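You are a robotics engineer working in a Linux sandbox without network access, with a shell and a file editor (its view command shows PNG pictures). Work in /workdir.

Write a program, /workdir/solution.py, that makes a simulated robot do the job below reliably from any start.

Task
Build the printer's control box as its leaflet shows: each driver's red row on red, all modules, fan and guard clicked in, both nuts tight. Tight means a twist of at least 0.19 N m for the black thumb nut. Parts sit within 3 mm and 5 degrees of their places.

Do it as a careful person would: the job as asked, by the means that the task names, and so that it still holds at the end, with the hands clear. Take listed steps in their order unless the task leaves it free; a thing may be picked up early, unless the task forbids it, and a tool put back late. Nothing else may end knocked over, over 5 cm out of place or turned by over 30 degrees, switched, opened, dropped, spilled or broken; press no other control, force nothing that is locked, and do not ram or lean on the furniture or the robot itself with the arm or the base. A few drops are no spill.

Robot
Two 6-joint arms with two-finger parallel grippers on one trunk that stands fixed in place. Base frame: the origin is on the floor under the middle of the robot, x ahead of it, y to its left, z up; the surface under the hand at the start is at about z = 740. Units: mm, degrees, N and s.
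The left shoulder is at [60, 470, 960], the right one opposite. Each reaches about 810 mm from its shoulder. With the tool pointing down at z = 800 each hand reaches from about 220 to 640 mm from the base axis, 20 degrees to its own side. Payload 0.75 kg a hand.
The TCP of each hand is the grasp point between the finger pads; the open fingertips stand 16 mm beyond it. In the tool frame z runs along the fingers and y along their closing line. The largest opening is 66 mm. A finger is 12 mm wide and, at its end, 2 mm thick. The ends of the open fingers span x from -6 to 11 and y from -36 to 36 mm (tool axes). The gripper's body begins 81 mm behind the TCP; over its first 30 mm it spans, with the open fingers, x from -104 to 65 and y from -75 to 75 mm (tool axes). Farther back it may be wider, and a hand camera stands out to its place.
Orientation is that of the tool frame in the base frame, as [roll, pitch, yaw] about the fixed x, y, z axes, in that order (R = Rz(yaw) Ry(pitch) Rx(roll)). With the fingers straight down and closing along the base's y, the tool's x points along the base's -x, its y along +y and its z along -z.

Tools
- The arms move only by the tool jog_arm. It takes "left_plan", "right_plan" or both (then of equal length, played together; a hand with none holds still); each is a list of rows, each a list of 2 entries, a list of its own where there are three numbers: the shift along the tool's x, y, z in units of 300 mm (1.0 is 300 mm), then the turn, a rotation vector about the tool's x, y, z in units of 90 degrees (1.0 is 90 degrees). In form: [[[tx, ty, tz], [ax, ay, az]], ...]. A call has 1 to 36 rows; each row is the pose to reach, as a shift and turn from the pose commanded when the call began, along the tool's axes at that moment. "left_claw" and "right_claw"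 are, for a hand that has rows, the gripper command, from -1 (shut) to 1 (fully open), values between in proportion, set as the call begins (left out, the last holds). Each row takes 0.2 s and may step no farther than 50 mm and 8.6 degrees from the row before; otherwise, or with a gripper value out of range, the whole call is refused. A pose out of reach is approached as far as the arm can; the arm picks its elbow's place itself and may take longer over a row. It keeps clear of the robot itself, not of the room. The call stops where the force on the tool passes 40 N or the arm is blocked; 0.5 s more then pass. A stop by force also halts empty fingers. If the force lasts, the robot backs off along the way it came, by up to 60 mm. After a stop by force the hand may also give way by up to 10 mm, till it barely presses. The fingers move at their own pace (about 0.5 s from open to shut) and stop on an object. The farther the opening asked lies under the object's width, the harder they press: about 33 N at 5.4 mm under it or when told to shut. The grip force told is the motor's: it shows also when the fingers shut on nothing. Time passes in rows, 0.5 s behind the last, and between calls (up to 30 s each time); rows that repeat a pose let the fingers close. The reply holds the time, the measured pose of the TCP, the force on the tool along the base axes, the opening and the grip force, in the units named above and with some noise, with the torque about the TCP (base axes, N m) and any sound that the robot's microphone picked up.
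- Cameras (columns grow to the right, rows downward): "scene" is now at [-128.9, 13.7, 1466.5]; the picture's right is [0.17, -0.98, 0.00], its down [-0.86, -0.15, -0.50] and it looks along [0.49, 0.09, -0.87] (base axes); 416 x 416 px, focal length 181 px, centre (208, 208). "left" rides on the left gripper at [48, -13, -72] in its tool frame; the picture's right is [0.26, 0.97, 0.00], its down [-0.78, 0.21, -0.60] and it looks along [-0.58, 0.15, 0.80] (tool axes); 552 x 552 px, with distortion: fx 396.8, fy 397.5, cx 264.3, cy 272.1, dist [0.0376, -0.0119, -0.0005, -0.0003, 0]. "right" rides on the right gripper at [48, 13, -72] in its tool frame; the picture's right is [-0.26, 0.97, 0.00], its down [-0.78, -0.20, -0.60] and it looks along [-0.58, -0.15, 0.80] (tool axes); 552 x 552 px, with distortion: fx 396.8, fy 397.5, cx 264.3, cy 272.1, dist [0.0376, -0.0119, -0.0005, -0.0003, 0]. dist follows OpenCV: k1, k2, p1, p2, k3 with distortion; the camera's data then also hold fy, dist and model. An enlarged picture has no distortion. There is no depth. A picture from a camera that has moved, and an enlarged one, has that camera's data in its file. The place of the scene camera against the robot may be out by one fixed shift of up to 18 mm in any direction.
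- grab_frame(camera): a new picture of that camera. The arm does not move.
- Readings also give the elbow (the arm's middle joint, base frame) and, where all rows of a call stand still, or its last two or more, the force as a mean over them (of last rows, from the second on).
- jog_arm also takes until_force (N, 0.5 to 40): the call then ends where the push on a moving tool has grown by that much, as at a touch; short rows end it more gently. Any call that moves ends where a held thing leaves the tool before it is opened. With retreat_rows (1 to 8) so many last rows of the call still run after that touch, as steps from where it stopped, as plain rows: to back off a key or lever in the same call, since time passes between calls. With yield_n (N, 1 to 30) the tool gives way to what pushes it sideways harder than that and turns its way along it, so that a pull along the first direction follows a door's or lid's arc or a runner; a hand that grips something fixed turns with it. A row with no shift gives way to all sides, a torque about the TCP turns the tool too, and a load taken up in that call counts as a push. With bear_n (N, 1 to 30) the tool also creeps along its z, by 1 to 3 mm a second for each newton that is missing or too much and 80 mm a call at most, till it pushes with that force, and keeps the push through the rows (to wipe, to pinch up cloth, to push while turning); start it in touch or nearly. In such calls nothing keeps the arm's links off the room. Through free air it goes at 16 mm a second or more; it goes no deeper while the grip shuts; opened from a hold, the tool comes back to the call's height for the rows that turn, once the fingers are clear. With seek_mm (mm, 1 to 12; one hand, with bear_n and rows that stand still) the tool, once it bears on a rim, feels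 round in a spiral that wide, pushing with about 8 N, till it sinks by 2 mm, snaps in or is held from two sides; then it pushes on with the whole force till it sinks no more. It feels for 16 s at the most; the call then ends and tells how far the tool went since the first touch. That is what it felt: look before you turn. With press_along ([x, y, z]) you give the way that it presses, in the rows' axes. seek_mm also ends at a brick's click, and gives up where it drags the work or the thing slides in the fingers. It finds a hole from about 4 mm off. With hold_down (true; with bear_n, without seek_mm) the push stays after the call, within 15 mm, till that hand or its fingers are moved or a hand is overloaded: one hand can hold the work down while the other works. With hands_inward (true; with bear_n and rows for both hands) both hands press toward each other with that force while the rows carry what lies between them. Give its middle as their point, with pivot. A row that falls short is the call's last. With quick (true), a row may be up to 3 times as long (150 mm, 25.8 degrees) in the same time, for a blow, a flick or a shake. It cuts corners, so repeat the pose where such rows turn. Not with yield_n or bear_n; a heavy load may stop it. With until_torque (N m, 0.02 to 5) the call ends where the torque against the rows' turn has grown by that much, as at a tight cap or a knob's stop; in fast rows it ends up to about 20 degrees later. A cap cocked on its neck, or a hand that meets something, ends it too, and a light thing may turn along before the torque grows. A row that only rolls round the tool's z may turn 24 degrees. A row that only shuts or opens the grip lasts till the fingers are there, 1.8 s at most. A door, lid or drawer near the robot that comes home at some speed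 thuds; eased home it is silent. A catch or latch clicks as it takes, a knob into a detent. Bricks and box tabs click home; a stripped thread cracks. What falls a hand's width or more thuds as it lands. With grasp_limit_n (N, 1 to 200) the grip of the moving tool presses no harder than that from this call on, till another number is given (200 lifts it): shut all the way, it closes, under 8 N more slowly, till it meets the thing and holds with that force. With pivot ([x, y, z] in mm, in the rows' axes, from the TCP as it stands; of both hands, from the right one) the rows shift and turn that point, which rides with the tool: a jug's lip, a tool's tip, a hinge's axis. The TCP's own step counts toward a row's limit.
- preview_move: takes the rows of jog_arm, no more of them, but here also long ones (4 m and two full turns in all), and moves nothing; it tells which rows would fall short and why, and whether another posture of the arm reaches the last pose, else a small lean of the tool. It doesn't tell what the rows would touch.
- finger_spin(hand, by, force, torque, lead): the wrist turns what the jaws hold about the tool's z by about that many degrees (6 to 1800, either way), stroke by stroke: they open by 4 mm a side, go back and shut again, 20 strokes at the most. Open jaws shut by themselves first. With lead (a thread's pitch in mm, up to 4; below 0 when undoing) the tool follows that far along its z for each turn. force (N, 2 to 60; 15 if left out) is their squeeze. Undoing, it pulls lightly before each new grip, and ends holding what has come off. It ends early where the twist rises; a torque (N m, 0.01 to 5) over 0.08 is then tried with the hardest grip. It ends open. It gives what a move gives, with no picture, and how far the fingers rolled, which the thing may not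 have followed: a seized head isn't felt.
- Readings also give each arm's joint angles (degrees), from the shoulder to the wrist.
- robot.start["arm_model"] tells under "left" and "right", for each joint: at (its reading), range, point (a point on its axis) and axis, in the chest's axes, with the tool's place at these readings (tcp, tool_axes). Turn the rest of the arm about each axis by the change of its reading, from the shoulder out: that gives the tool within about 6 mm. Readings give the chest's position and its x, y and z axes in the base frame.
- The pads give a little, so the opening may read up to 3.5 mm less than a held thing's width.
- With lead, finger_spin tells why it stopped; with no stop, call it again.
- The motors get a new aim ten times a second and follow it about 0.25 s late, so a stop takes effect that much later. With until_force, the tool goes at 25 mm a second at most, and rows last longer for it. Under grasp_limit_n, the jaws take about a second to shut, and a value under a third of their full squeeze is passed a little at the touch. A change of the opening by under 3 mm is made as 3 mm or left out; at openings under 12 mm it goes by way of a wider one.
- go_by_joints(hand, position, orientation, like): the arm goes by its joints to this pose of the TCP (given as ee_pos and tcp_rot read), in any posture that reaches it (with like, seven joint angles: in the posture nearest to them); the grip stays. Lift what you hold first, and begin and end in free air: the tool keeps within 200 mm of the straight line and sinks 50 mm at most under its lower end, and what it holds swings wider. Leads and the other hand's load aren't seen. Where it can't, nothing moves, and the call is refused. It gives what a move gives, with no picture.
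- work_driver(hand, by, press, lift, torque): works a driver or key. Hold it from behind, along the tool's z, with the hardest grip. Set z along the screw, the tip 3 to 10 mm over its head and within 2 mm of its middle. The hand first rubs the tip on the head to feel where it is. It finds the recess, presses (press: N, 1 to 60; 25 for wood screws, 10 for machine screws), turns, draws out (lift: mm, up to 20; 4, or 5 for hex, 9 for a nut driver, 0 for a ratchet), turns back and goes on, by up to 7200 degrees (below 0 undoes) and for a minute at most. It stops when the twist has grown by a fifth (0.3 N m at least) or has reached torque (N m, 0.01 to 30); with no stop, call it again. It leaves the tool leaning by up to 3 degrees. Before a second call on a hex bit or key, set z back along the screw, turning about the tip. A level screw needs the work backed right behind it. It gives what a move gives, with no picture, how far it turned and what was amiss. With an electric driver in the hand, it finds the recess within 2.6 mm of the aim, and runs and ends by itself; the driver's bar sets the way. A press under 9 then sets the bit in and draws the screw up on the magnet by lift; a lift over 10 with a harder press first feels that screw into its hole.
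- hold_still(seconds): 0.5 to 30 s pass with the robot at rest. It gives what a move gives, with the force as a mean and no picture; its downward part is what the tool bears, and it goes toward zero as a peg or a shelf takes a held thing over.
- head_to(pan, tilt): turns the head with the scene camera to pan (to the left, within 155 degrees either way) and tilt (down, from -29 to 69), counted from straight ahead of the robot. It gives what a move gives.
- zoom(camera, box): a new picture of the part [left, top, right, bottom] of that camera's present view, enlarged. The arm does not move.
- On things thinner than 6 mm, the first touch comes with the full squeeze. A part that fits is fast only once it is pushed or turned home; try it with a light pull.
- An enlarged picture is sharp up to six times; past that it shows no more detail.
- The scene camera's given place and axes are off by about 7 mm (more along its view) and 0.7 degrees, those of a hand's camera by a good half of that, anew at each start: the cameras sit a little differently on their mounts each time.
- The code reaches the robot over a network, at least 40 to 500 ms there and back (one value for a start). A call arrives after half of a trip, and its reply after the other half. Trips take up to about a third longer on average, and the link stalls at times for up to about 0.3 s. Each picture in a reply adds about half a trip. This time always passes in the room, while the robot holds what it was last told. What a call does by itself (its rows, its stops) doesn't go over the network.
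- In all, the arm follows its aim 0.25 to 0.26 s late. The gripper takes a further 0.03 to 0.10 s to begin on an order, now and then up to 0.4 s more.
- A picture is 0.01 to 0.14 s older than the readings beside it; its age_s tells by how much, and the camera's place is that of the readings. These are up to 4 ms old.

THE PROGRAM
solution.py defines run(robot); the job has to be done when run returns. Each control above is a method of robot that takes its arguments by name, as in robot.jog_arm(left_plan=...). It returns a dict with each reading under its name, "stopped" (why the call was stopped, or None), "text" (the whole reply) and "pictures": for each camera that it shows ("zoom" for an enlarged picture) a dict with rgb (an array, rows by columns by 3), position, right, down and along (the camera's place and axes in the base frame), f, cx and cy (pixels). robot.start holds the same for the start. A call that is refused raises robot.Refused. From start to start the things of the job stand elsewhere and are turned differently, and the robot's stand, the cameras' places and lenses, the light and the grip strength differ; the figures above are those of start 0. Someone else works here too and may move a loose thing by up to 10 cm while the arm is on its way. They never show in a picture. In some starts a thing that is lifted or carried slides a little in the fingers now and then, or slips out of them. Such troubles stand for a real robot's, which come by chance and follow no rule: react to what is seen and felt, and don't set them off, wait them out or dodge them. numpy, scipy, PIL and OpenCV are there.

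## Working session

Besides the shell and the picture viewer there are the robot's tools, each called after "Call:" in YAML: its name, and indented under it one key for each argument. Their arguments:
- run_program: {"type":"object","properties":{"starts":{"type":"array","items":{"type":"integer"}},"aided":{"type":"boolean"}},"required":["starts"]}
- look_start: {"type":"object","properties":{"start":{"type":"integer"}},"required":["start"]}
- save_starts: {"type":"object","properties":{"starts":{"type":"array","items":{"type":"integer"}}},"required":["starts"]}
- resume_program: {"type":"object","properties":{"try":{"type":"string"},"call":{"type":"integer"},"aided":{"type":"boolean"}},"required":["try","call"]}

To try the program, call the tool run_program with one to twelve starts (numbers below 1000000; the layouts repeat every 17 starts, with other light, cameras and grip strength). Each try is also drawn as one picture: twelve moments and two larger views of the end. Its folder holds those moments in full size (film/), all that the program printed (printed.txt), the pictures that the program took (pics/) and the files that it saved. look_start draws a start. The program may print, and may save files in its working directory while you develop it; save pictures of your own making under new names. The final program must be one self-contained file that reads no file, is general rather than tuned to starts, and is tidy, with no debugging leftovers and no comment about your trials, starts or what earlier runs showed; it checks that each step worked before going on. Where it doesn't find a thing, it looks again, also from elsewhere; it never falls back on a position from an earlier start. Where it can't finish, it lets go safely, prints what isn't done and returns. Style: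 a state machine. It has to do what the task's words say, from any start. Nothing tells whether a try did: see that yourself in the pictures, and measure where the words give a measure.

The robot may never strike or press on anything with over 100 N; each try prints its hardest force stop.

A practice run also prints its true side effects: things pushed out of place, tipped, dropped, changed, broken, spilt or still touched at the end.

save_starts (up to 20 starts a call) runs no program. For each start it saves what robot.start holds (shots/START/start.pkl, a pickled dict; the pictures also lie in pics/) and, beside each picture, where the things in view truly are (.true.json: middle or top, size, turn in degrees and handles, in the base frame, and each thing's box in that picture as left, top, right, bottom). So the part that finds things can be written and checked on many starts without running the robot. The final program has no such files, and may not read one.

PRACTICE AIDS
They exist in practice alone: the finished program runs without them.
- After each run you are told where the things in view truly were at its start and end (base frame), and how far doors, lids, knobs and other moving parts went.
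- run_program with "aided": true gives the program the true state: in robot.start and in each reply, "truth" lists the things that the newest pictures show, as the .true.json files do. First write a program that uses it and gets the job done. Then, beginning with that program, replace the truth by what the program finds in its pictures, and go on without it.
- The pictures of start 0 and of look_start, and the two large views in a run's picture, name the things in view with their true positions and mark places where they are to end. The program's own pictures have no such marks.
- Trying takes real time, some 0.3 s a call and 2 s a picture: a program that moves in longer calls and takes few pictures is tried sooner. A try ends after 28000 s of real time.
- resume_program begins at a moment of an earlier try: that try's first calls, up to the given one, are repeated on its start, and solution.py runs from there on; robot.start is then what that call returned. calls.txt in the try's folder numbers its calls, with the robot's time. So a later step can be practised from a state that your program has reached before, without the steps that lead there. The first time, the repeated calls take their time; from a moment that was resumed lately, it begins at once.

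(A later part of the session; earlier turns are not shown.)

View /workdir/pics/m.png

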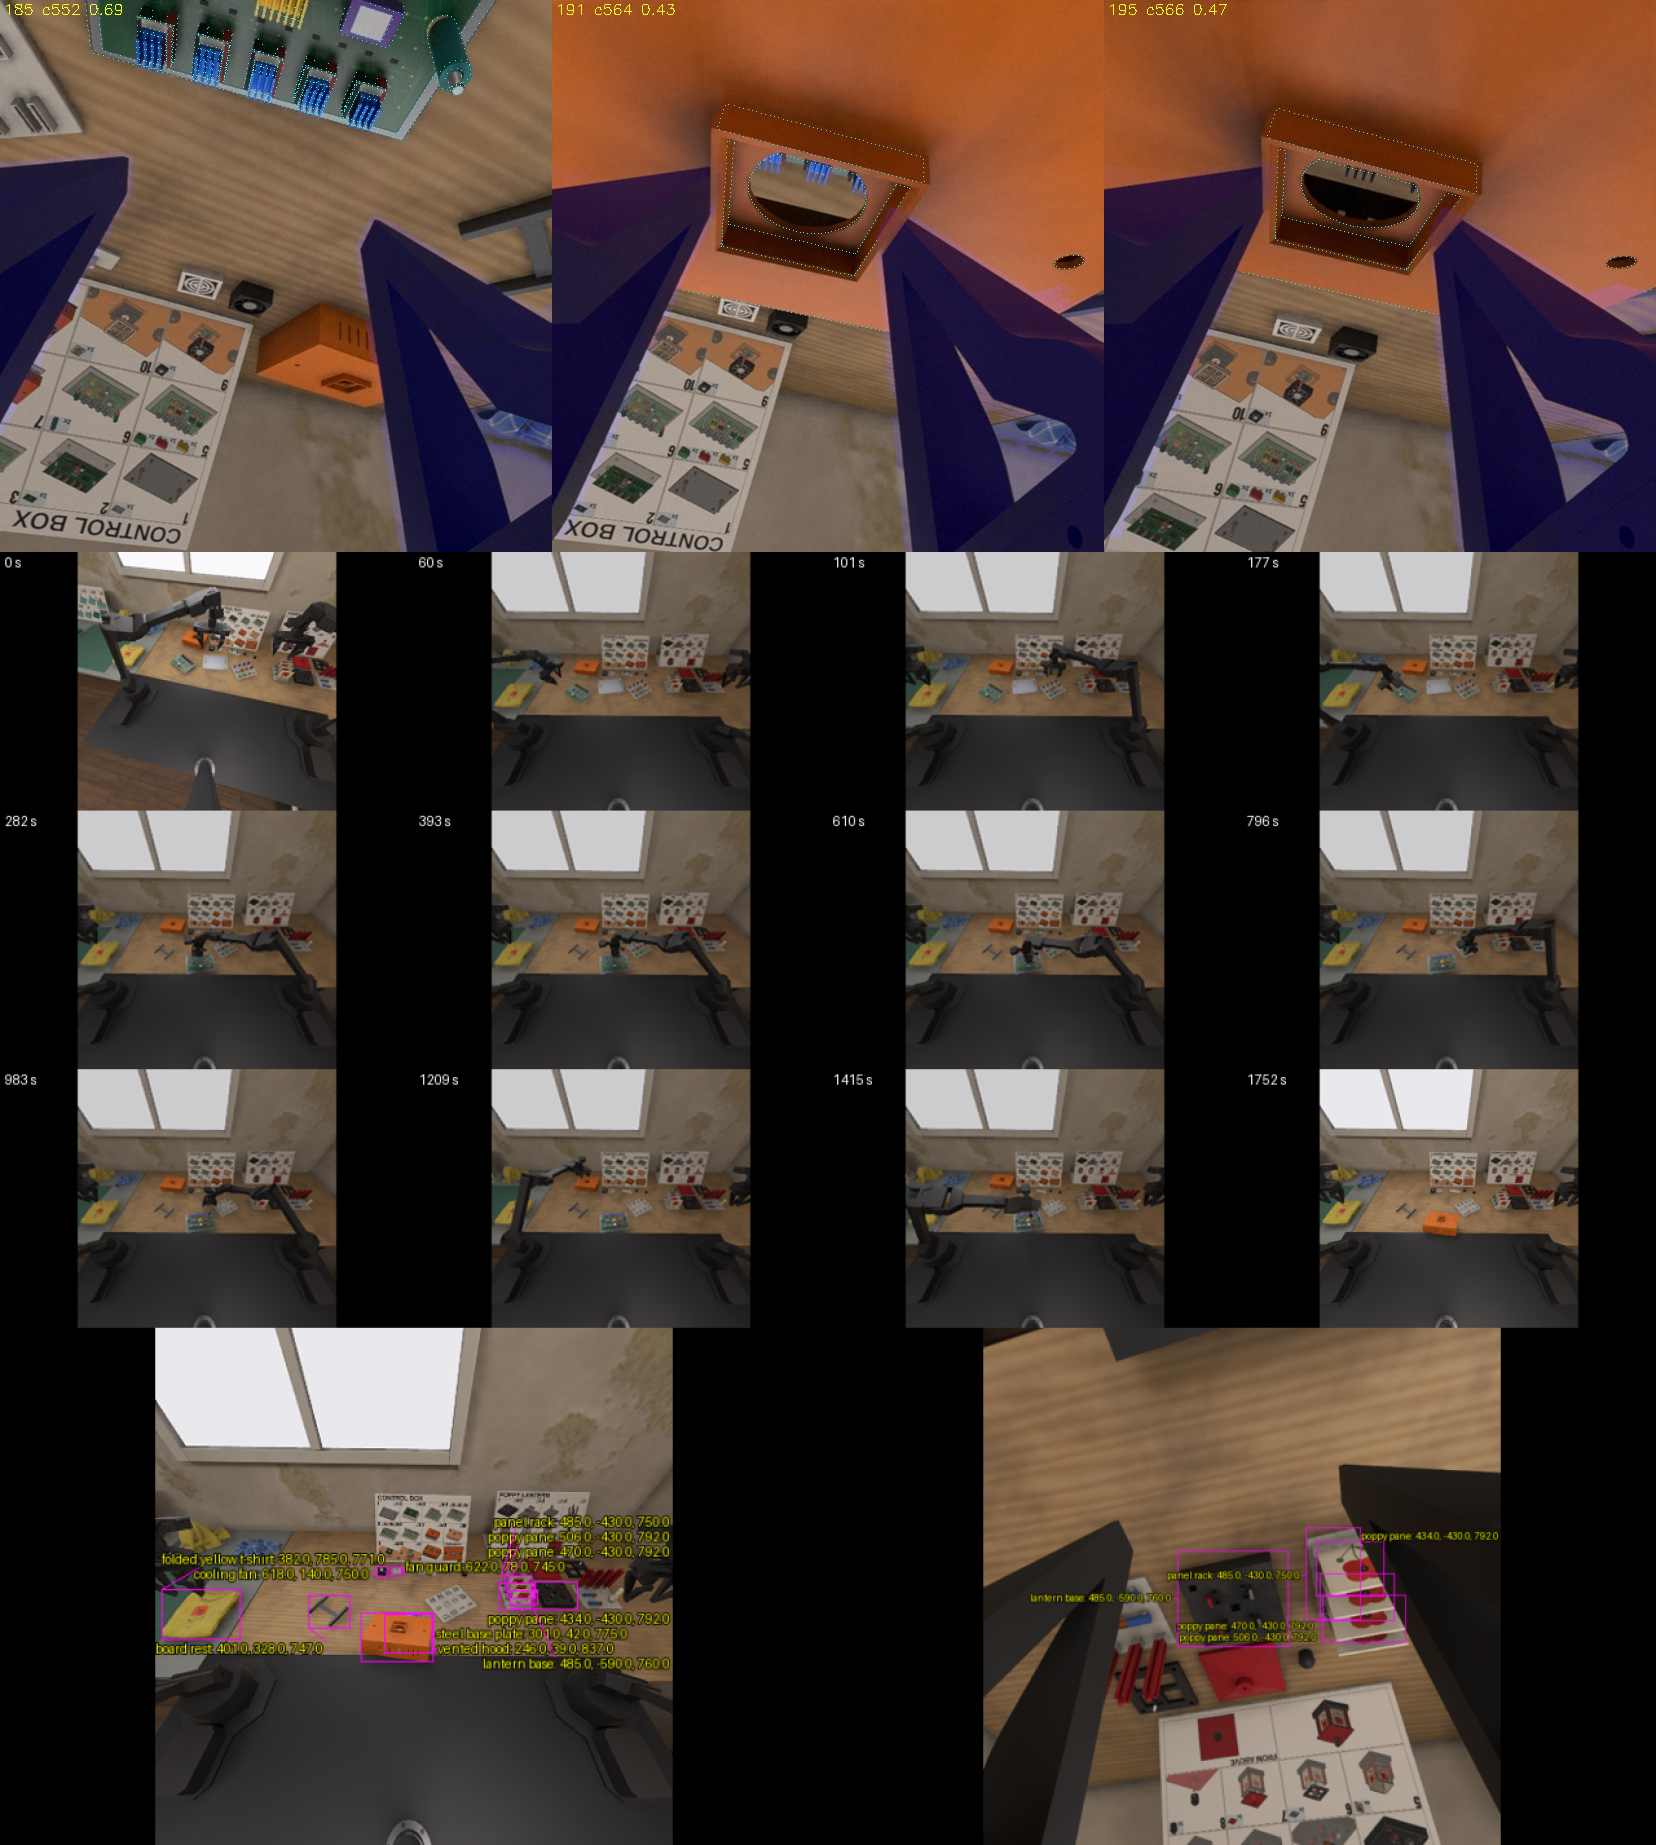

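```bash
cd /workdir; ls; wc -l src/*.py; cat B
```

```text
B
L
S
dev.py
fit0.pkl
found.pkl
hooks.py
k1.py
k2.py
k3.py
k4.py
k5.py
k6.py
k7.py
k9.py
lib0.py
m1.py
m2.py
m3.py
m4.py
m5.py
meas.py
mont.py
n1.py
n2.py
n3.py
nomod.txt
off.py
old_i_job.py
ortho.py
p1.txt
par.json
pics
pk.py
pl.py
plot.py
pmodels.py
runs
s1.py
s2.py
shots
solution.py
src
src_054
src_060
st.py
start0
sub.py
t1.py
t2.py
t3.py
t4.py
t5.py
t6.py
t7.py
t8.py
t9.py
tab.py
vs.py
x1.py
x2.py
x3.py
x4.py
x5.py
x5_base.py
x6.py
x7.py
x8.py
x9.py
   89 src/a_geom.py
  118 src/b_shape.py
  148 src/c_models.py
  268 src/d_vision.py
   75 src/e_fingers.py
  303 src/f_arm.py
   64 src/g_survey.py
   86 src/h_things.py
  257 src/i_bench.py
  399 src/j_job.py
 1807 total
#!/bin/bash
# B RUN CALL [extra python]  -> resume build ; B -> fresh build
cd /workdir
if [ -z "$1" ] || [ "$1" = "-" ]; then (cat src/*.py hooks.py; echo "$2"; echo "def run(robot):
    job=JOB[0]=Job(Counting(robot)); drive(job,job.begin,globals().get('UNTIL'))") > solution.py
else (cat src/*.py hooks.py; echo "RESUME=('$( [ -d runs/$1 ] && echo $1 || basename $(ls -d runs/$1*|tail -1))',$2)"; echo "$3"; cat x9.py) > solution.py; fi
python -c "import solution" && rm -f log.txt
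```

```bash
cd /workdir; cat src/j_job.py
```

```text
# ---------------------------------------------------------------- the job: each state returns the next one

STROKE, TIGHT = 150.0, 0.36


class Job(Bench):

    def __init__(self, robot):
        super().__init__(robot)
        self.part, self.arm, self.place = self.board, self.left, None
        self.visits, self.blind, self.quitting = collections.Counter(), False, False

    def advance(self, state):
        """Run one state, and give the next."""
        self.visits[self.part, state] += 1
        try:
            if self.visits[self.part, state] > 24 and not self.quitting:
                raise Hopeless(f'the {self.part.name} has had too many tries')
            return state()
        except (Trouble, self.robot.Refused) as trouble:
            print(f'{self.part.name}: {trouble}')
            if self.quitting:
                return self.report if state == self.finish else self.finish
            return self.begin if state == self.begin else self.recover
        except Hopeless as reason:
            print(f'Giving up: {reason}.')
            return self.finish if self.quitting else self.give_up

    def begin(self):
        for arm in self.arms:
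            arm.go_home()
        self.robot.head_to(pan=0, tilt=48)
        self.survey([self.hood, self.holder, self.plate, self.board, self.strip, self.fan, self.guard, *self.nuts])
        self.calibrate()
        return self.choose

    def choose(self):
        """Take up the leaflet's next part, and settle how to handle it."""
        if self.quitting or self.guard.fitted:
            return self.finish
        part = self.part = next(part for part in self.parts if not part.fitted)
        self.level()
        way = self.plan(part, part.place, 0 if part in self.nuts else 45 if part in self.modules else 30)
        if way is NO_WAY and part not in self.modules:
            way = self.plan_stage(part)
        if way is NO_WAY and part.base is None:
            way = self.plan_fetch(part)
        if way is NO_WAY:
            raise Hopeless(f'the {part.name} is out of reach')
        _, self.arm, self.grip, self.place, self.turn = way
        self.misses, self.failures, self.blind, self.arm.clicked = 0, 0, False, False
        self.park(self.right if self.arm is self.left else self.left)
        return self.preview if part in self.wide and self.place is part.place else self.approach

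    def preview(self):
        """Measure the seat of a wide part now, since the part will hide it."""
        arm = self.arm
        self.travel(arm, raised(self.part.place.pose @ spin(self.turn) @ self.grip, 100), claw=66)
        self.missing = self.plate
        return self.approach if self.look(arm.picture(), self.plate, 10) else self.search

    def approach(self):
        """Bring the open fingers over the part."""
        arm, part = self.arm, self.part
        sight = self.missing = part if part.base in (None, self.rest) else part.base
        depth, planned, guessed = part.top - part.floor, part.pose, not part.root.measured
        self.travel(arm, arm.vantage(raised(part.pose @ self.grip, depth), part.pose[:3, 3]), claw=part.opening if self.place else 66)
        if not self.look(arm.picture(), sight, 20):
            return self.search
        if norm(between(planned, part.pose)[:2]) > 12 or guessed and arm.spare(part.pose @ self.grip) < 10:
            return self.choose
        arm.hover(raised(part.pose @ self.grip, depth - 8))
        if not self.look(arm.picture(), sight, 3):
            return self.search
        return self.grasp if self.place else self.fetch

    def close_on(self):
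        """Come down round the part, and shut the fingers."""
        arm, part = self.arm, self.part
        target, depth = part.pose @ self.grip, part.top - part.floor
        for height, side in ((depth + 3, 9), (depth / 2, 4), (0, 0)):
            arm.slide(arm.miss(raised(arm.slant(target, side), height - side), TIP))
        arm.rest(claw=0)

    def fetch(self):
        """Drag a part nearer that lies too far off for a good grip."""
        arm, part = self.arm, self.part
        self.close_on()
        if arm.gap > part.width / 2:
            pull = shift(*45 * unit((arm.shoulder - part.pose[:3, 3]) * (1, 1, 0)))
            arm.move(raised(pull @ arm.tool, 2), pace=6, free=False)
            part.found_at(pull @ part.pose)
            arm.rest()
        arm.claw(66)
        arm.move(raised(arm.tool, 45), pace=12)
        return self.search

    def search(self):
        """Look again, with the head camera, for what is not where it was."""
        for arm in self.arms:
            self.park(arm)
        self.survey([self.missing])
        return self.retake if self.part.turned else self.carry if self.part.base is self.arm else self.choose

    def holding(self):
        """Whether the fingers are shut on a part that is free to be carried."""
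        return self.part.base is self.arm and self.arm.gap > 2.5 and not self.part.turned

    def clear_seat(self):
        """Lift the held part off whatever it was being put on."""
        near = self.place and norm(self.proud()[:2]) < 15
        self.arm.rest()
        self.arm.move(raised(self.arm.tool, max(self.place.entry - self.proud()[2], 0) + 18 if near else 20), pace=8)

    def recover(self):
        """Get clear after a trouble, and find out whether the part is still in the fingers."""
        arm, part = self.arm, self.part
        arm.rest()
        if self.holding():
            self.clear_seat()
            return self.carry if self.look_in_hand(arm.picture(), part) else self.set_down
        arm.claw(part.opening)
        arm.move(raised(arm.tool, 45), pace=12)
        if part.turned:
            return self.regrip
        return self.refind if part.base is arm else self.choose

    def set_down(self):
        """Put the held part down by feel, however it lies in the fingers."""
        way = NO_WAY if self.part in self.wide else self.plan_rest(self.part)
        self.place, self.turn = (self.part.source, 0) if way is NO_WAY else (way.place, way.turn)
        self.failures, self.blind = 0, True
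        return self.carry

    def refind(self):
        raise Hopeless(f'the {self.part.name} is lost')

    def grasp(self):
        arm, part = self.arm, self.part
        self.close_on()
        if abs(arm.gap + 1 - part.width) > 3:
            raise Trouble('the fingers did not close on it')
        held = inv(arm.tool) @ part.pose
        part.source = Place(self.holder, part.local, part.place.entry) if part.base is self.holder else Place(None, part.pose)
        part.put(arm, shift(y=-apply(held, (*part.centre, part.floor))[1]) @ held)
        part.gripped, part.likeness = part.local, 0.0
        arm.move(raised(arm.tool, 25), pace=8)
        self.check()
        return self.carry

    def target(self):
        """The tool's pose that has the held part just over where it first meets its seat.  Each failure tries another spot."""
        aside = rot((0, 0, 137.5 * self.failures)) @ (1.1 * np.sqrt(max(self.failures - 1, 0)), 0, self.place.entry - 0.3)
        return self.place.pose @ shift(*aside) @ spin(self.turn) @ inv(self.part.local)

    def point(self):
        """Where the held part meets its seat, in the tool frame."""
        return apply(self.part.local, (0, 0, -self.place.entry * (self.part in self.modules)))

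    def proud(self):
        """How far the part is from its seat, in the seat's axes."""
        return (inv(self.place.pose) @ self.part.pose)[:3, 3]

    def aside(self):
        """How far the part is beside the spot that it was aimed at."""
        return norm(self.arm.miss(self.target(), self.point())[:2])

    def askew(self):
        return tilt_of(inv(self.place.pose) @ self.part.pose)

    def awkward(self):
        """Whether the part has shifted so far in the fingers that it needs a new grip."""
        arm, part = self.arm, self.part
        tool, shifted = raised(self.target(), -self.place.entry), tilt_of(self.grip @ part.local)
        return self.place is part.place and (arm.spare(tool) < -6 or arm.bend(tool) < 2 or shifted > (7 if part in self.wide else 25))

    def check(self):
        """Measure how the part lies in the fingers.  Gives the picture."""
        pic = self.arm.picture()
        if not (self.look_in_hand(pic, self.part) or self.blind):
            raise Trouble('it is not seen in the fingers')
        return pic

    def see_seat(self, pic, doubt):
        """Measure the seat, unless the part hides it.  Tells whether all is well."""
        home = self.place.home
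        self.missing = self.plate if self.part in self.sleeves else self.hood if home is self.fan else home
        return self.part in self.wide or home is None or self.look(pic, self.missing, doubt)

    def carry(self):
        if self.awkward():
            return self.put_back
        if self.place.home is None:
            self.travel(self.arm, raised(self.target(), 50))
            return self.offer
        seat, home = self.place.pose[:3, 3], self.place.home.pose[:3, 3]
        self.travel(self.arm, self.arm.vantage(self.target(), seat, (seat + home) / 2))
        return self.offer if self.see_seat(self.check(), 10) else self.search

    def put_back(self):
        """Take the part back to where it came from, for a new grip."""
        if self.part in self.sleeves:
            return self.set_down
        self.place, self.turn, self.failures = self.part.source, 0, 0
        return self.carry

    def offer(self):
        """Line the part up over its seat."""
        arm, part = self.arm, self.part
        arm.hover(self.target(), self.place.entry)
        pic = self.check()
        if apply(inv(arm.tool), self.place.pose[:3, 3])[0] < 35 and not self.see_seat(pic, 2):
            return self.carry
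        miss = arm.close_in(self.target(), self.point(), self.place.entry)
        if not self.place.entry:
            return self.lower
        if part in self.nuts:
            return self.screw
        if miss > (1.3 if part in self.snaps else 1.0) + 0.1 * self.misses:
            self.misses += 1
            return self.back_off
        return self.press if part in self.snaps and self.place is part.place else self.enter

    def retry(self):
        self.failures, self.misses = self.failures + 1, 0
        if self.failures > 10:
            raise Hopeless(f'the {self.part.name} does not go in')
        return self.back_off

    def back_off(self):
        self.clear_seat()
        return self.put_back if self.awkward() else self.offer

    def enter(self):
        """Stir the part under a slowly growing push till its holes drop over the studs."""
        wide, entry = self.part in self.wide, self.place.entry
        for _ in range(2):
            self.arm.wiggle(3.5, self.point(), 1.1, 1.0 if wide else 0.4, 30, 26)
            if self.proud()[2] < entry - 2.5:
                self.look_in_hand(self.arm.picture(), self.part)
                seen = inv(self.place.pose) @ self.part.pose
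                if seen[2, 3] + wide * STUD_X * abs(seen[2, 0]) < entry - 3.5 and self.aside() < 3.5:
                    return self.lower
            if self.askew() > 2.5 or self.aside() > 3.5:
                break
        return self.retry

    def lower(self):
        arm, part = self.arm, self.part
        while self.proud()[2] > 2.5:
            before = self.proud()[2]
            arm.slide(-min(before - 0.5, 14) * UP, 4)
            if before - self.proud()[2] < 0.5 and arm.force[2] > 9:
                if not self.place.entry:
                    break
                return self.retry
        if self.place.entry:
            self.look_in_hand(arm.picture(), part)
            if self.aside() > 5 or self.askew() > 6:
                return self.retry
        if self.place is self.board.place:
            return self.pull
        arm.slide(-2.5 * UP)
        return self.release

    def press(self):
        """Stir the part into its socket, under a growing push, till it snaps home."""
        arm = self.arm
        arm.clicked = False
        arm.slide(-1.5 * UP)
        for force in (8, 12, 16, 20, 24, 28):
            arm.wiggle(force, self.point(), 1.2, 0.6)
            if arm.clicked:
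                return self.release
            if self.aside() > 2.6:
                break
        return self.retry

    def pull(self):
        """Pull the plate, by the board on its studs, to where both hands reach all of it."""
        arm = self.arm
        self.plate.found_at(self.board.pose @ inv(self.place.seat))
        arm.move(shift(*(self.site() - self.plate.pose)[:2, 3]) @ arm.tool, pace=10, free=False)
        self.plate.found_at(self.board.pose @ inv(self.place.seat))
        return self.release

    def screw(self):
        """Stir the nut over the tip of its stud, start it on the thread, and try it with a light pull."""
        arm = self.arm
        arm.slide(-1.0 * UP)
        arm.wiggle(4, self.point(), 1.4, 0.4, 30)
        start = arm.wound
        arm.roll(STROKE - start, 10, 0.5 * PITCH, until_torque=0.12)
        before = self.proud()[2]
        arm.move(raised(arm.tool, 7), pace=4, free=False)
        if self.proud()[2] > before + 4.3:
            return self.retry
        self.part.turned = max(arm.wound - start, 1)
        return self.regrip

    def spin_down(self):
        """Turn the nut as far as the wrist goes, and tighten it once it meets the roof."""
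        arm, nut = self.arm, self.part
        start = arm.wound - nut.turned
        if not arm.roll(STROKE - arm.wound, 10, (STROKE - arm.wound) / 250, until_torque=0.12):
            for _ in range(8):
                arm.roll(2, 1.1)
                if arm.twist > TIGHT and arm.wound - start > 3.5 * 360:
                    return self.release
                if arm.twist > 1.5 * TIGHT:
                    raise Trouble('it binds on its thread')
        nut.turned = arm.wound - start
        if nut.turned > 10 * 360:
            raise Hopeless(f'the {nut.name} does not get tight')
        return self.spin_down if arm.wound < STROKE - 30 else self.regrip

    def regrip(self):
        """Let go of the nut, and turn the wrist back."""
        arm, nut = self.arm, self.part
        arm.rest()
        arm.claw(52)
        nut.put(self.hood, raised(self.place.seat, max(THREAD - PITCH * nut.turned / 360, 0)))
        arm.roll(-STROKE - arm.wound, 22)
        self.misses = 0
        return self.retake

    def retake(self):
        """Take the nut again, with its middle on the wrist's axis."""
        arm, nut = self.arm, self.part
        grip = raised(nut.grip(arm.bearing(nut.pose[:3, 3]) + STROKE - yaw_of(nut.pose), 0), 2.5)
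        if norm(arm.miss(self.place.pose @ grip, TIP)) > 70:
            self.travel(arm, raised(self.place.pose @ grip, 60), claw=52)
        arm.hover(self.place.pose @ grip)
        pic, self.missing = arm.picture(), self.hood
        placed = self.look(pic, self.hood, 4) or self.look(pic, self.hood, 20)
        T, share = locate(pic, [(nut.shape, nut.pose)] + self.scenery(nut), 4, (2, 2, 1, 0.5, 0.5, 0.1))
        off = between(nut.pose, T)[:2]
        if share < ENOUGH or norm(off) > 3:
            return self.refind if placed else self.search
        if arm.close_in(shift(*off) @ self.place.pose @ grip, TIP) > 1.4 + 0.3 * self.misses:
            self.misses += 1
            return self.retake
        arm.rest(claw=0, lean=0.7)
        if abs(arm.gap + 1 - nut.width) > 3:
            raise Trouble('the fingers did not close on it')
        nut.put(arm, inv(arm.tool) @ T)
        return self.spin_down

    def release(self):
        """Let go, and see that the part sits where it should."""
        arm, part, place = self.arm, self.part, self.place
        clicked = arm.clicked
        arm.rest(lean=1.0 * clicked)
        if clicked and not arm.clicked:
            return self.press
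        arm.claw(part.opening)
        if place is not part.place:
            part.put(place.home, place.seat if place.home else part.pose)
            part.stand = place.pose[2, 3] - TABLE
            arm.move(raised(arm.tool, 45), pace=12)
            return self.choose
        part.put(place.home, place.seat)
        arm.move(raised(arm.tool, 30), arm.vantage(raised(arm.tool, -20), part.pose[:3, 3]), pace=15)
        pic = arm.picture()
        self.look(pic, part if part in self.wide else place.home, 25 if part is self.board else 6)
        T, share = locate(pic, [(part.shape, part.pose)] + self.scenery(part), 2, (0.5, 0.5, 3, 1, 1, 1))
        if share < 0.6 * ENOUGH:
            return self.refind
        part.fitted = arm.clicked == clicked and (inv(part.pose) @ T)[2, 3] < 3
        return self.choose

    def give_up(self):
        self.quitting = True
        if not self.holding():
            return self.finish
        self.clear_seat()
        return self.set_down

    def finish(self):
        """Open the hands and take them away."""
        for arm in self.arms:
            if arm.gap < self.part.opening - 3:
                arm.rest()
                arm.claw(self.part.opening)
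            self.park(arm)
        return self.report

    def report(self):
        left = [part.name for part in self.parts if not part.fitted]
        print('Not done: ' + ', '.join(left) + '.' if left else 'The control box is built.')


def run(robot):
    job = Job(robot)
    state = job.begin
    while state:
        state = job.advance(state)
```

```bash
cd /workdir; cat src/h_things.py src/i_bench.py
```

```text
# ---------------------------------------------------------------- the things on the table

FACING = range(-135, -44, 15)


class Thing:
    """A rigid thing.  Its base is the thing or the arm that carries it, or None on the table."""

    def __init__(self, name, shape, yaws=FACING, stand=0.0):
        self.name, self.shape, self.yaws, self.stand = name, shape, yaws, stand
        self.base, self.local, self.measured = None, None, False

    def put(self, base, local):
        self.base, self.local = base, local
        return self

    @property
    def pose(self):
        return self.local if self.base is None else self.base.pose @ self.local

    @property
    def root(self):
        return self.base.root if isinstance(self.base, Thing) else self

    @property
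    def offset(self):
        """The pose on the lowest thing of its stack."""
        return np.eye(4) if self.root is self else self.base.offset @ self.local

    def found_at(self, T):
        """Move the whole stack that this thing belongs to."""
        self.root.local = T @ inv(self.offset)

    def levelled(self):
        """The pose, if the lowest thing of its stack stands squarely on the table."""
        T = self.root.pose
        return flat(T[0, 3], T[1, 3], TABLE + self.root.stand, yaw_of(T)) @ self.offset


class Place:
    """A seat on a thing, or on its own.  A part first meets it when entry mm higher, and fits it with any of the turns."""

    def __init__(self, home, seat, entry=0.0, turns=(0,)):
        self.home, self.seat, self.entry, self.turns = home, seat, entry, turns

    @property
    def pose(self):
        return self.seat if self.home is None else self.home.pose @ self.seat


class Part(Thing):
    """A thing to be fitted."""

    def hold_by(self, floor, top, width, headings, centre=(0, 0), tip=TIP):
        """The fingers take it between floor and top, leaning toward one of the headings."""
        self.floor, self.top, self.width, self.headings, self.centre, self.tip = floor, top, width, headings, centre, tip
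        self.opening = min(width + 14, 66)
        return self

    def belongs(self, home, seat, entry, turns=(0,)):
        self.place, self.fitted, self.turned = Place(home, shift(*seat), entry, turns), False, 0.0
        return self

    def grip(self, heading, tilt):
        """The tool's pose in the part's frame."""
        R, half = tool_axes(heading, tilt), (self.top - self.floor) / 2
        beyond = (half - 5 * np.sin(np.radians(tilt))) / np.cos(np.radians(tilt))
        if tilt > 45:
            beyond = min(beyond, 3.0)
        return pose((*self.centre, self.floor + half) + R @ (beyond * UP - self.tip), R)

    def drift(self, local):
        """How far the gripped spot would have moved in the fingers, if the held part lay like this."""
        spot = apply(inv(self.gripped), self.tip)
        return apply(local, spot) - self.tip

    @property
    def leeway(self):
        """How far out of reach it may seem to lie, and still be worth a closer look."""
        return 3.0 if self.root.measured else 25.0


def raised(T, height):
    return shift(z=height) @ T


# ---------------------------------------------------------------- the bench: what is where, and how to get there

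CRUISE, SITE_X = TABLE + 110.0, 290.0
ENOUGH = 0.35  # the share of a thing's edges that a picture has to show
SQUARE, ROUND = range(0, 360, 90), range(0, 360, 15)
# A way to handle a part: its cost, the arm, the tool's pose on the part, the place to take it to and its turn there.
Way = collections.namedtuple('Way', 'cost arm grip place turn')
NO_WAY = Way(np.inf, None, None, None, 0)


class Bench:

    def __init__(self, robot):
        self.robot = robot
        self.left, self.right = self.arms = [Arm(robot, 'left'), Arm(robot, 'right')]
        self.plate, self.holder = Thing('base plate', plate_shape()), Thing('module holder', holder_shape())
        self.strip, self.rest = Thing('sleeve strip', strip_shape(), range(0, 180, 15)), Thing('board rest', rest_shape())
        self.board = Part('main board', board_shape()).put(self.rest, shift(z=REST_TOP + BOARD_THICKNESS))
        self.board.hold_by(3, 22, 15.9, (0, 180), CAPACITOR).belongs(self.plate, (0, 0, BOARD_TOP), STUD_TOP - BOARD_TOP + BOARD_THICKNESS)
        self.modules = [Part(m.name, m.shape).put(self.holder, shift(*m.in_holder))
                        .hold_by(m.floor, m.shape.corners()[..., 2].max(), m.width, (0, 180))
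                        .belongs(self.board, m.on_board, min(m.socket[2] - 1, 7)) for m in MODULES]
        self.sleeves = [Part(f'{name} sleeve', sleeve_shape()).put(self.strip, shift(26 * side, 0, STRIP_TOP))
                        .hold_by(20, SLEEVE_LENGTH, 13.5, ROUND)
                        .belongs(self.board, (STUD_X * side, 0, 0), STUD_TOP - BOARD_TOP, ROUND)
                        for name, side in (('left', -1), ('right', 1))]
        self.hood = Part('hood', hood_shape()).hold_by(HOOD_ROOF + 1, COLLAR_TOP, 45.4, SQUARE)
        self.hood.belongs(self.plate, (0, 0, HOOD_FOOT), STUD_TOP - BOARD_TOP - SLEEVE_LENGTH)
        self.nuts = [Part(f'{name} nut', nut_shape(), [0]).hold_by(3, NUT_HEIGHT, 25.4, ROUND, tip=TIP * UP)
                     .belongs(self.hood, (STUD_X * side, 0, HOOD_ROOF), THREAD + 2, ROUND)
                     for name, side in (('left', -1), ('right', 1))]
        self.fan = Part('fan', fan_shape(), range(-135, -45, 15)).hold_by(10, FAN_HEIGHT, 40, SQUARE)
        self.fan.belongs(self.hood, (0, 0, HOOD_ROOF), COLLAR_TOP - HOOD_ROOF, SQUARE)
        self.guard = Part('fan guard', guard_shape(), range(-135, -45, 15)).hold_by(1.5, GUARD_HEIGHT, 45, SQUARE)
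        self.guard.belongs(self.fan, (0, 0, FAN_HEIGHT - 7), 7, SQUARE)
        self.parts = [self.board, *self.modules, *self.sleeves, self.hood, *self.nuts, self.fan, self.guard]
        self.wide, self.snaps = (self.board, self.hood), (*self.modules, self.fan, self.guard)
        self.things = [Thing('stand', stand_shape()).put(None, shift(z=TABLE)), self.holder, self.plate, self.rest, self.strip, *self.parts]
        self.drift = np.eye(4)

    # ---- what is where

    def whole(self, thing, without=None):
        """The shape of a thing with all that it carries."""
        shape = Shape(thing.shape.variants).add(thing.shape)
        for other in self.things:
            if other.base is thing and other is not without:
                shape.add(self.whole(other, without), other.local[:3, 3])
        return shape

    def scenery(self, without=None):
        """The shape and pose of each stack, leaving out one thing with all that it carries."""
        return [(self.whole(thing, without), thing.pose) for thing in self.things
                if thing.root is thing and thing is not without and thing.local is not None]

    def level(self):
        """Take everything to stand squarely, whatever the last pictures made of it."""
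        for thing in self.things:
            if thing.base is None:
                thing.local = thing.levelled()

    def look(self, pic, thing, doubt):
        """Measure a thing that lies within doubt mm of where it is thought to be.  Tells whether it was seen."""
        spread = (doubt, doubt, 1.5, 0.5, 0.5, max(1, doubt / 4))
        T, share = locate(pic, [(self.whole(thing), thing.levelled())] + self.scenery(thing), doubt, spread)
        if share > ENOUGH:
            thing.found_at(T)
            thing.root.measured = True
        return share > ENOUGH

    def look_in_hand(self, pic, part):
        """Measure how the part lies in the fingers.  Tells whether it was seen."""
        tool = part.base.tool
        others = [(shape, inv(tool) @ T) for shape, T in self.scenery(part)]
        pic = pic.within(tool)
        T, share = locate(pic, [(part.shape, part.gripped)] + others, 2, (1.0, 0.5, 0.8, 0.7, 1.5, 1))
        if share < max(0.45, 0.85 * part.likeness):
            for doubt in (3, 8):
                slid, likeness = locate(pic, [(part.shape, part.local)] + others, doubt, (4, 0.7, 4, 2, 8, 4))
                if likeness > share + 0.06 and norm(part.drift(slid) / (9, 3, 9)) < 1:
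                    T, share = slid, likeness
        if share < max(0.25, 0.5 * part.likeness):
            return False
        part.local, part.likeness = T, share
        if norm(between(part.gripped, T) / (1.5, 1.5, 1.5, 2, 2, 2)) > 1:
            part.gripped = T
        return True

    def overview(self):
        data = self.robot.grab_frame(camera='scene')['pictures']['scene']
        whole = Picture(data, camera_pose(data))
        pics = []
        for x in (370, 640):
            for y in (370, 150, -50, -250):
                (u, v), = whole.project(np.eye(4), [(x, y, TABLE + 15)])
                half = 0.2 * whole.f
                box = [int(u - half), int(v - half), int(u + half), int(v + half)]
                data = self.robot.zoom(camera='scene', box=box)['pictures']['zoom']
                pics.append(Picture(data, self.drift @ camera_pose(data)))
        return top_view(pics)

    def survey(self, things):
        """Find these things on the table with the head camera."""
        view = self.overview()
        for thing in things:
            thing.root.local, thing.root.measured = None, False
        for thing in things:
            for shape, T in self.scenery():
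                for corners in shape.corners():
                    view.hide(T, corners, 1)
            thing.root.local = shift(z=TABLE + thing.root.stand)
            T, merit = search(view, self.whole(thing), [spin(yaw) @ thing.pose for yaw in thing.yaws])
            thing.found_at(T)

    def calibrate(self):
        """Learn how the cameras sit on the hands, and where the hands truly are for their readings."""
        sightings = []
        rough = {thing: thing.pose for thing in (self.board, self.holder, self.plate)}
        for arm, own in ((self.left, self.board), (self.right, self.holder)):
            shots = []
            for gap in (43, 23, 66):
                arm.claw(gap)
                shots.append((arm.shot(), arm.gap))
            arm.mount, share = fit_mount(shots, MOUNTS[arm.name])
            views = ((own, 0, 0, 300), (own, -50, 0, 260), (own, 50, 10, 260), (own, 0, 30, 240), (own, -25, -10, 210),
                     (own, 70, 0, 220), (own, -70, 15, 280), (own, 25, 20, 200),
                     (self.plate, 0, 25, 300), (self.plate, 35, 10, 260), (self.plate, -35, 15, 240))
            for k, (thing, turn, tilt, distance) in enumerate(views):
                point = thing.pose[:3, 3]
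                arm.move(arm.viewpoint(point, arm.bearing(point) + turn, tilt, distance))
                doubt = 45 if sum(s[0] is arm for s in sightings) < 3 or k == 8 else 10
                T, share = locate(arm.picture(), [(self.whole(thing), thing.pose)], doubt, (30, 30, 30, 4, 4, 4))
                if share > 0.35:
                    sightings.append((arm, arm.q, thing, inv(arm.tool) @ T))
                if k in (0, 2, 7, 10):
                    for seen, T in calibrate(self.arms, sightings).items():
                        seen.found_at(T)
            self.park(arm)
        self.drift = shift(*np.mean([thing.pose[:2, 3] - T[:2, 3] for thing, T in rough.items()], axis=0))
        for thing in (self.hood, self.strip, self.fan, self.guard, *self.nuts):
            thing.found_at(self.drift @ thing.pose)

    # ---- moving about

    def travel(self, arm, *targets, claw=None):
        """Go to the first target at a height that clears everything, and on through the others."""
        hang = max([part.floor + 10 for part in self.parts if part.base is arm] + [0])
        ends = [raised(T, max(CRUISE + hang - apply(T, TIP)[2], 0)) for T in (arm.tool, targets[0])]
        arm.move(*ends, *targets, claw=claw)
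        if norm(arm.miss(targets[-1], TIP)) > 35:
            arm.move(raised(arm.tool, 60))
            arm.go_home()
            arm.move(ends[1], *targets)

    def park(self, arm):
        if norm(arm.miss(arm.home, TIP)) > 60:
            self.travel(arm, arm.home)

    def strain(self, arm, tool, hand, scenery, leeway=3.0):
        """How awkward a pose of the tool is, for the arm's reach and for the room round the hand."""
        spare, turn, bend = arm.spare(tool), abs(arm.swivel(tool)), arm.bend(tool)
        if spare < -leeway or turn > 125 or bend < 6:
            return np.inf
        points = apply(tool, hand)
        room = points[:, 2] - TABLE
        for shape, T in scenery:
            if shape.distance(apply(inv(T), [tool[:3, 3]]))[0] < 170:
                room = np.minimum(room, shape.distance(apply(inv(T), points)))
        needed = 1 + 0.05 * np.linalg.norm(hand - TIP, axis=1)
        tight = (needed / np.maximum(room, 0.01)).max()
        return np.inf if tight > 2 else 0.3 * max(30 - spare, 0) + 2 * max(4 - spare, 0) + 0.3 * max(30 - bend, 0) + 0.03 * turn + 10 * tight ** 2

    def plan(self, part, place, steepest):
        """The cheapest way to take the part and set it down at the place."""
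        best, scenery = NO_WAY, self.scenery(part)
        for arm in self.arms:
            hand = hand_points(arm.mount, part.opening)
            for tilt in range(0, steepest + 1, 3):
                if 0.3 * tilt > best.cost:
                    break
                there = {}
                for heading in part.headings:
                    grip = part.grip(heading, tilt)
                    here = self.strain(arm, part.pose @ grip, hand, scenery, part.leeway) + 0.3 * tilt
                    for turn in place.turns if here < best.cost else ():
                        key = (heading + turn) % 360
                        if key not in there:
                            there[key] = self.strain(arm, place.pose @ spin(turn) @ grip, hand, scenery)
                        if here + there[key] < best.cost:
                            best = Way(here + there[key], arm, grip, place, turn)
        return best

    def clear_spots(self, part):
        """Spots on the table with room for the part and the fingers, the nearest first."""
        points = np.array([(x, y, TABLE) for x in range(270, 660, 30) for y in range(-240, 360, 30)])
        room = np.min([shape.distance(apply(inv(T), points)) for shape, T in self.scenery(part)], axis=0)
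        return sorted(points[room > 45 + 1.4 * np.abs(part.shape.corners()[..., :2]).max()], key=lambda point: norm(point - part.pose[:3, 3]))

    def handy_spots(self, part):
        """Some clear spots from which the part can be taken on to its seat: a nut, by an upright hand."""
        def spare(arm, point):
            return arm.spare(pose(point, tool_axes(0)))

        def handy(points):
            return [point for point in points if norm(point - part.pose[:3, 3]) > 25
                    and max(spare(arm, point) for arm in arms) > (15 if part in self.nuts else -30)]

        seat = part.place.pose[:3, 3]
        arms = [arm for arm in self.arms if spare(arm, seat) > min(max(spare(other, seat) for other in self.arms) - 1, 15)]
        roof = apply(self.hood.pose, [(x, y, HOOD_ROOF) for x in (-48, 48) for y in (-42, 42)])
        return handy(self.clear_spots(part))[:12:2] + handy(roof) * (part in self.nuts)

    def plan_stage(self, part):
        """The cheapest way to set the part down where it can be gripped better."""
        places = [Place(None, flat(*point, -90), 0, ROUND) for point in self.handy_spots(part)]
        return min([self.plan(part, place, 57) for place in places] + [NO_WAY], key=lambda way: way.cost)

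    def plan_rest(self, part):
        """The cheapest way to set the held part down on the table."""
        arm, scenery = part.base, self.scenery(part)
        hand, grip = hand_points(arm.mount, 66)[::3], inv(part.gripped)
        ways = [Way(self.strain(arm, raised(flat(*point, turn) @ grip, 10), hand, scenery) + 0.1 * k, arm, grip, Place(None, flat(*point, 0)), turn)
                for k, point in enumerate(self.clear_spots(part)[::3]) for turn in range(0, 360, 30)]
        return min([NO_WAY] + ways, key=lambda way: way.cost)

    def plan_fetch(self, part):
        """The cheapest rough grip, askew or on its near half, by which a far part can be dragged nearer."""
        best, scenery = NO_WAY, self.scenery(part)
        for arm in self.arms:
            hand = hand_points(arm.mount, 66)
            for swerve, share, tilt in itertools.product(range(-40, 41, 5), (0, 0.1, 0.2, 0.3), range(24, 49, 3)):
                heading = arm.bearing(part.pose[:3, 3]) - yaw_of(part.pose) + swerve
                askew = np.abs(wrap(heading - np.array(part.headings))).min()
                grip = shift(*rot((0, 0, heading)) @ (-share * part.width, 0, 0)) @ part.grip(heading, tilt)
                cost = self.strain(arm, part.pose @ grip, hand, scenery, part.leeway) + 0.3 * (tilt + askew) + share * (15 + 1.5 * askew)
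                if cost < best.cost:
                    best = Way(cost, arm, grip, None, 0)
        return best

    def site(self):
        """Where the plate can be pulled to, nearly straight forward, so that both hands reach all of it."""
        start = self.plate.levelled()
        rim = lattice((-102, -74, 3), (102, 74, 3), 12)
        others = self.scenery(self.plate)

        def end(swerve):
            way = start[:3, :3] @ rot((0, 0, swerve)) @ (0, -1, 0)
            return shift(*way * (SITE_X - start[0, 3]) / way[0]) @ start

        def cost(swerve):
            steps = [nudged(start, between(start, end(swerve)) * share) @ spin(0.4 * swerve * share) for share in (0.2, 0.4, 0.6, 0.8, 1)]
            rooms = [min(shape.distance(apply(inv(there) @ T, rim)).min() for shape, there in others) for T in steps]
            return max(steps[-1][1, 3], 20) + 0.06 * swerve ** 2 + 2 * sum(max(18 - room, 0) ** 2 for room in rooms)

        return end(min(range(-15, 16, 3), key=cost))
```

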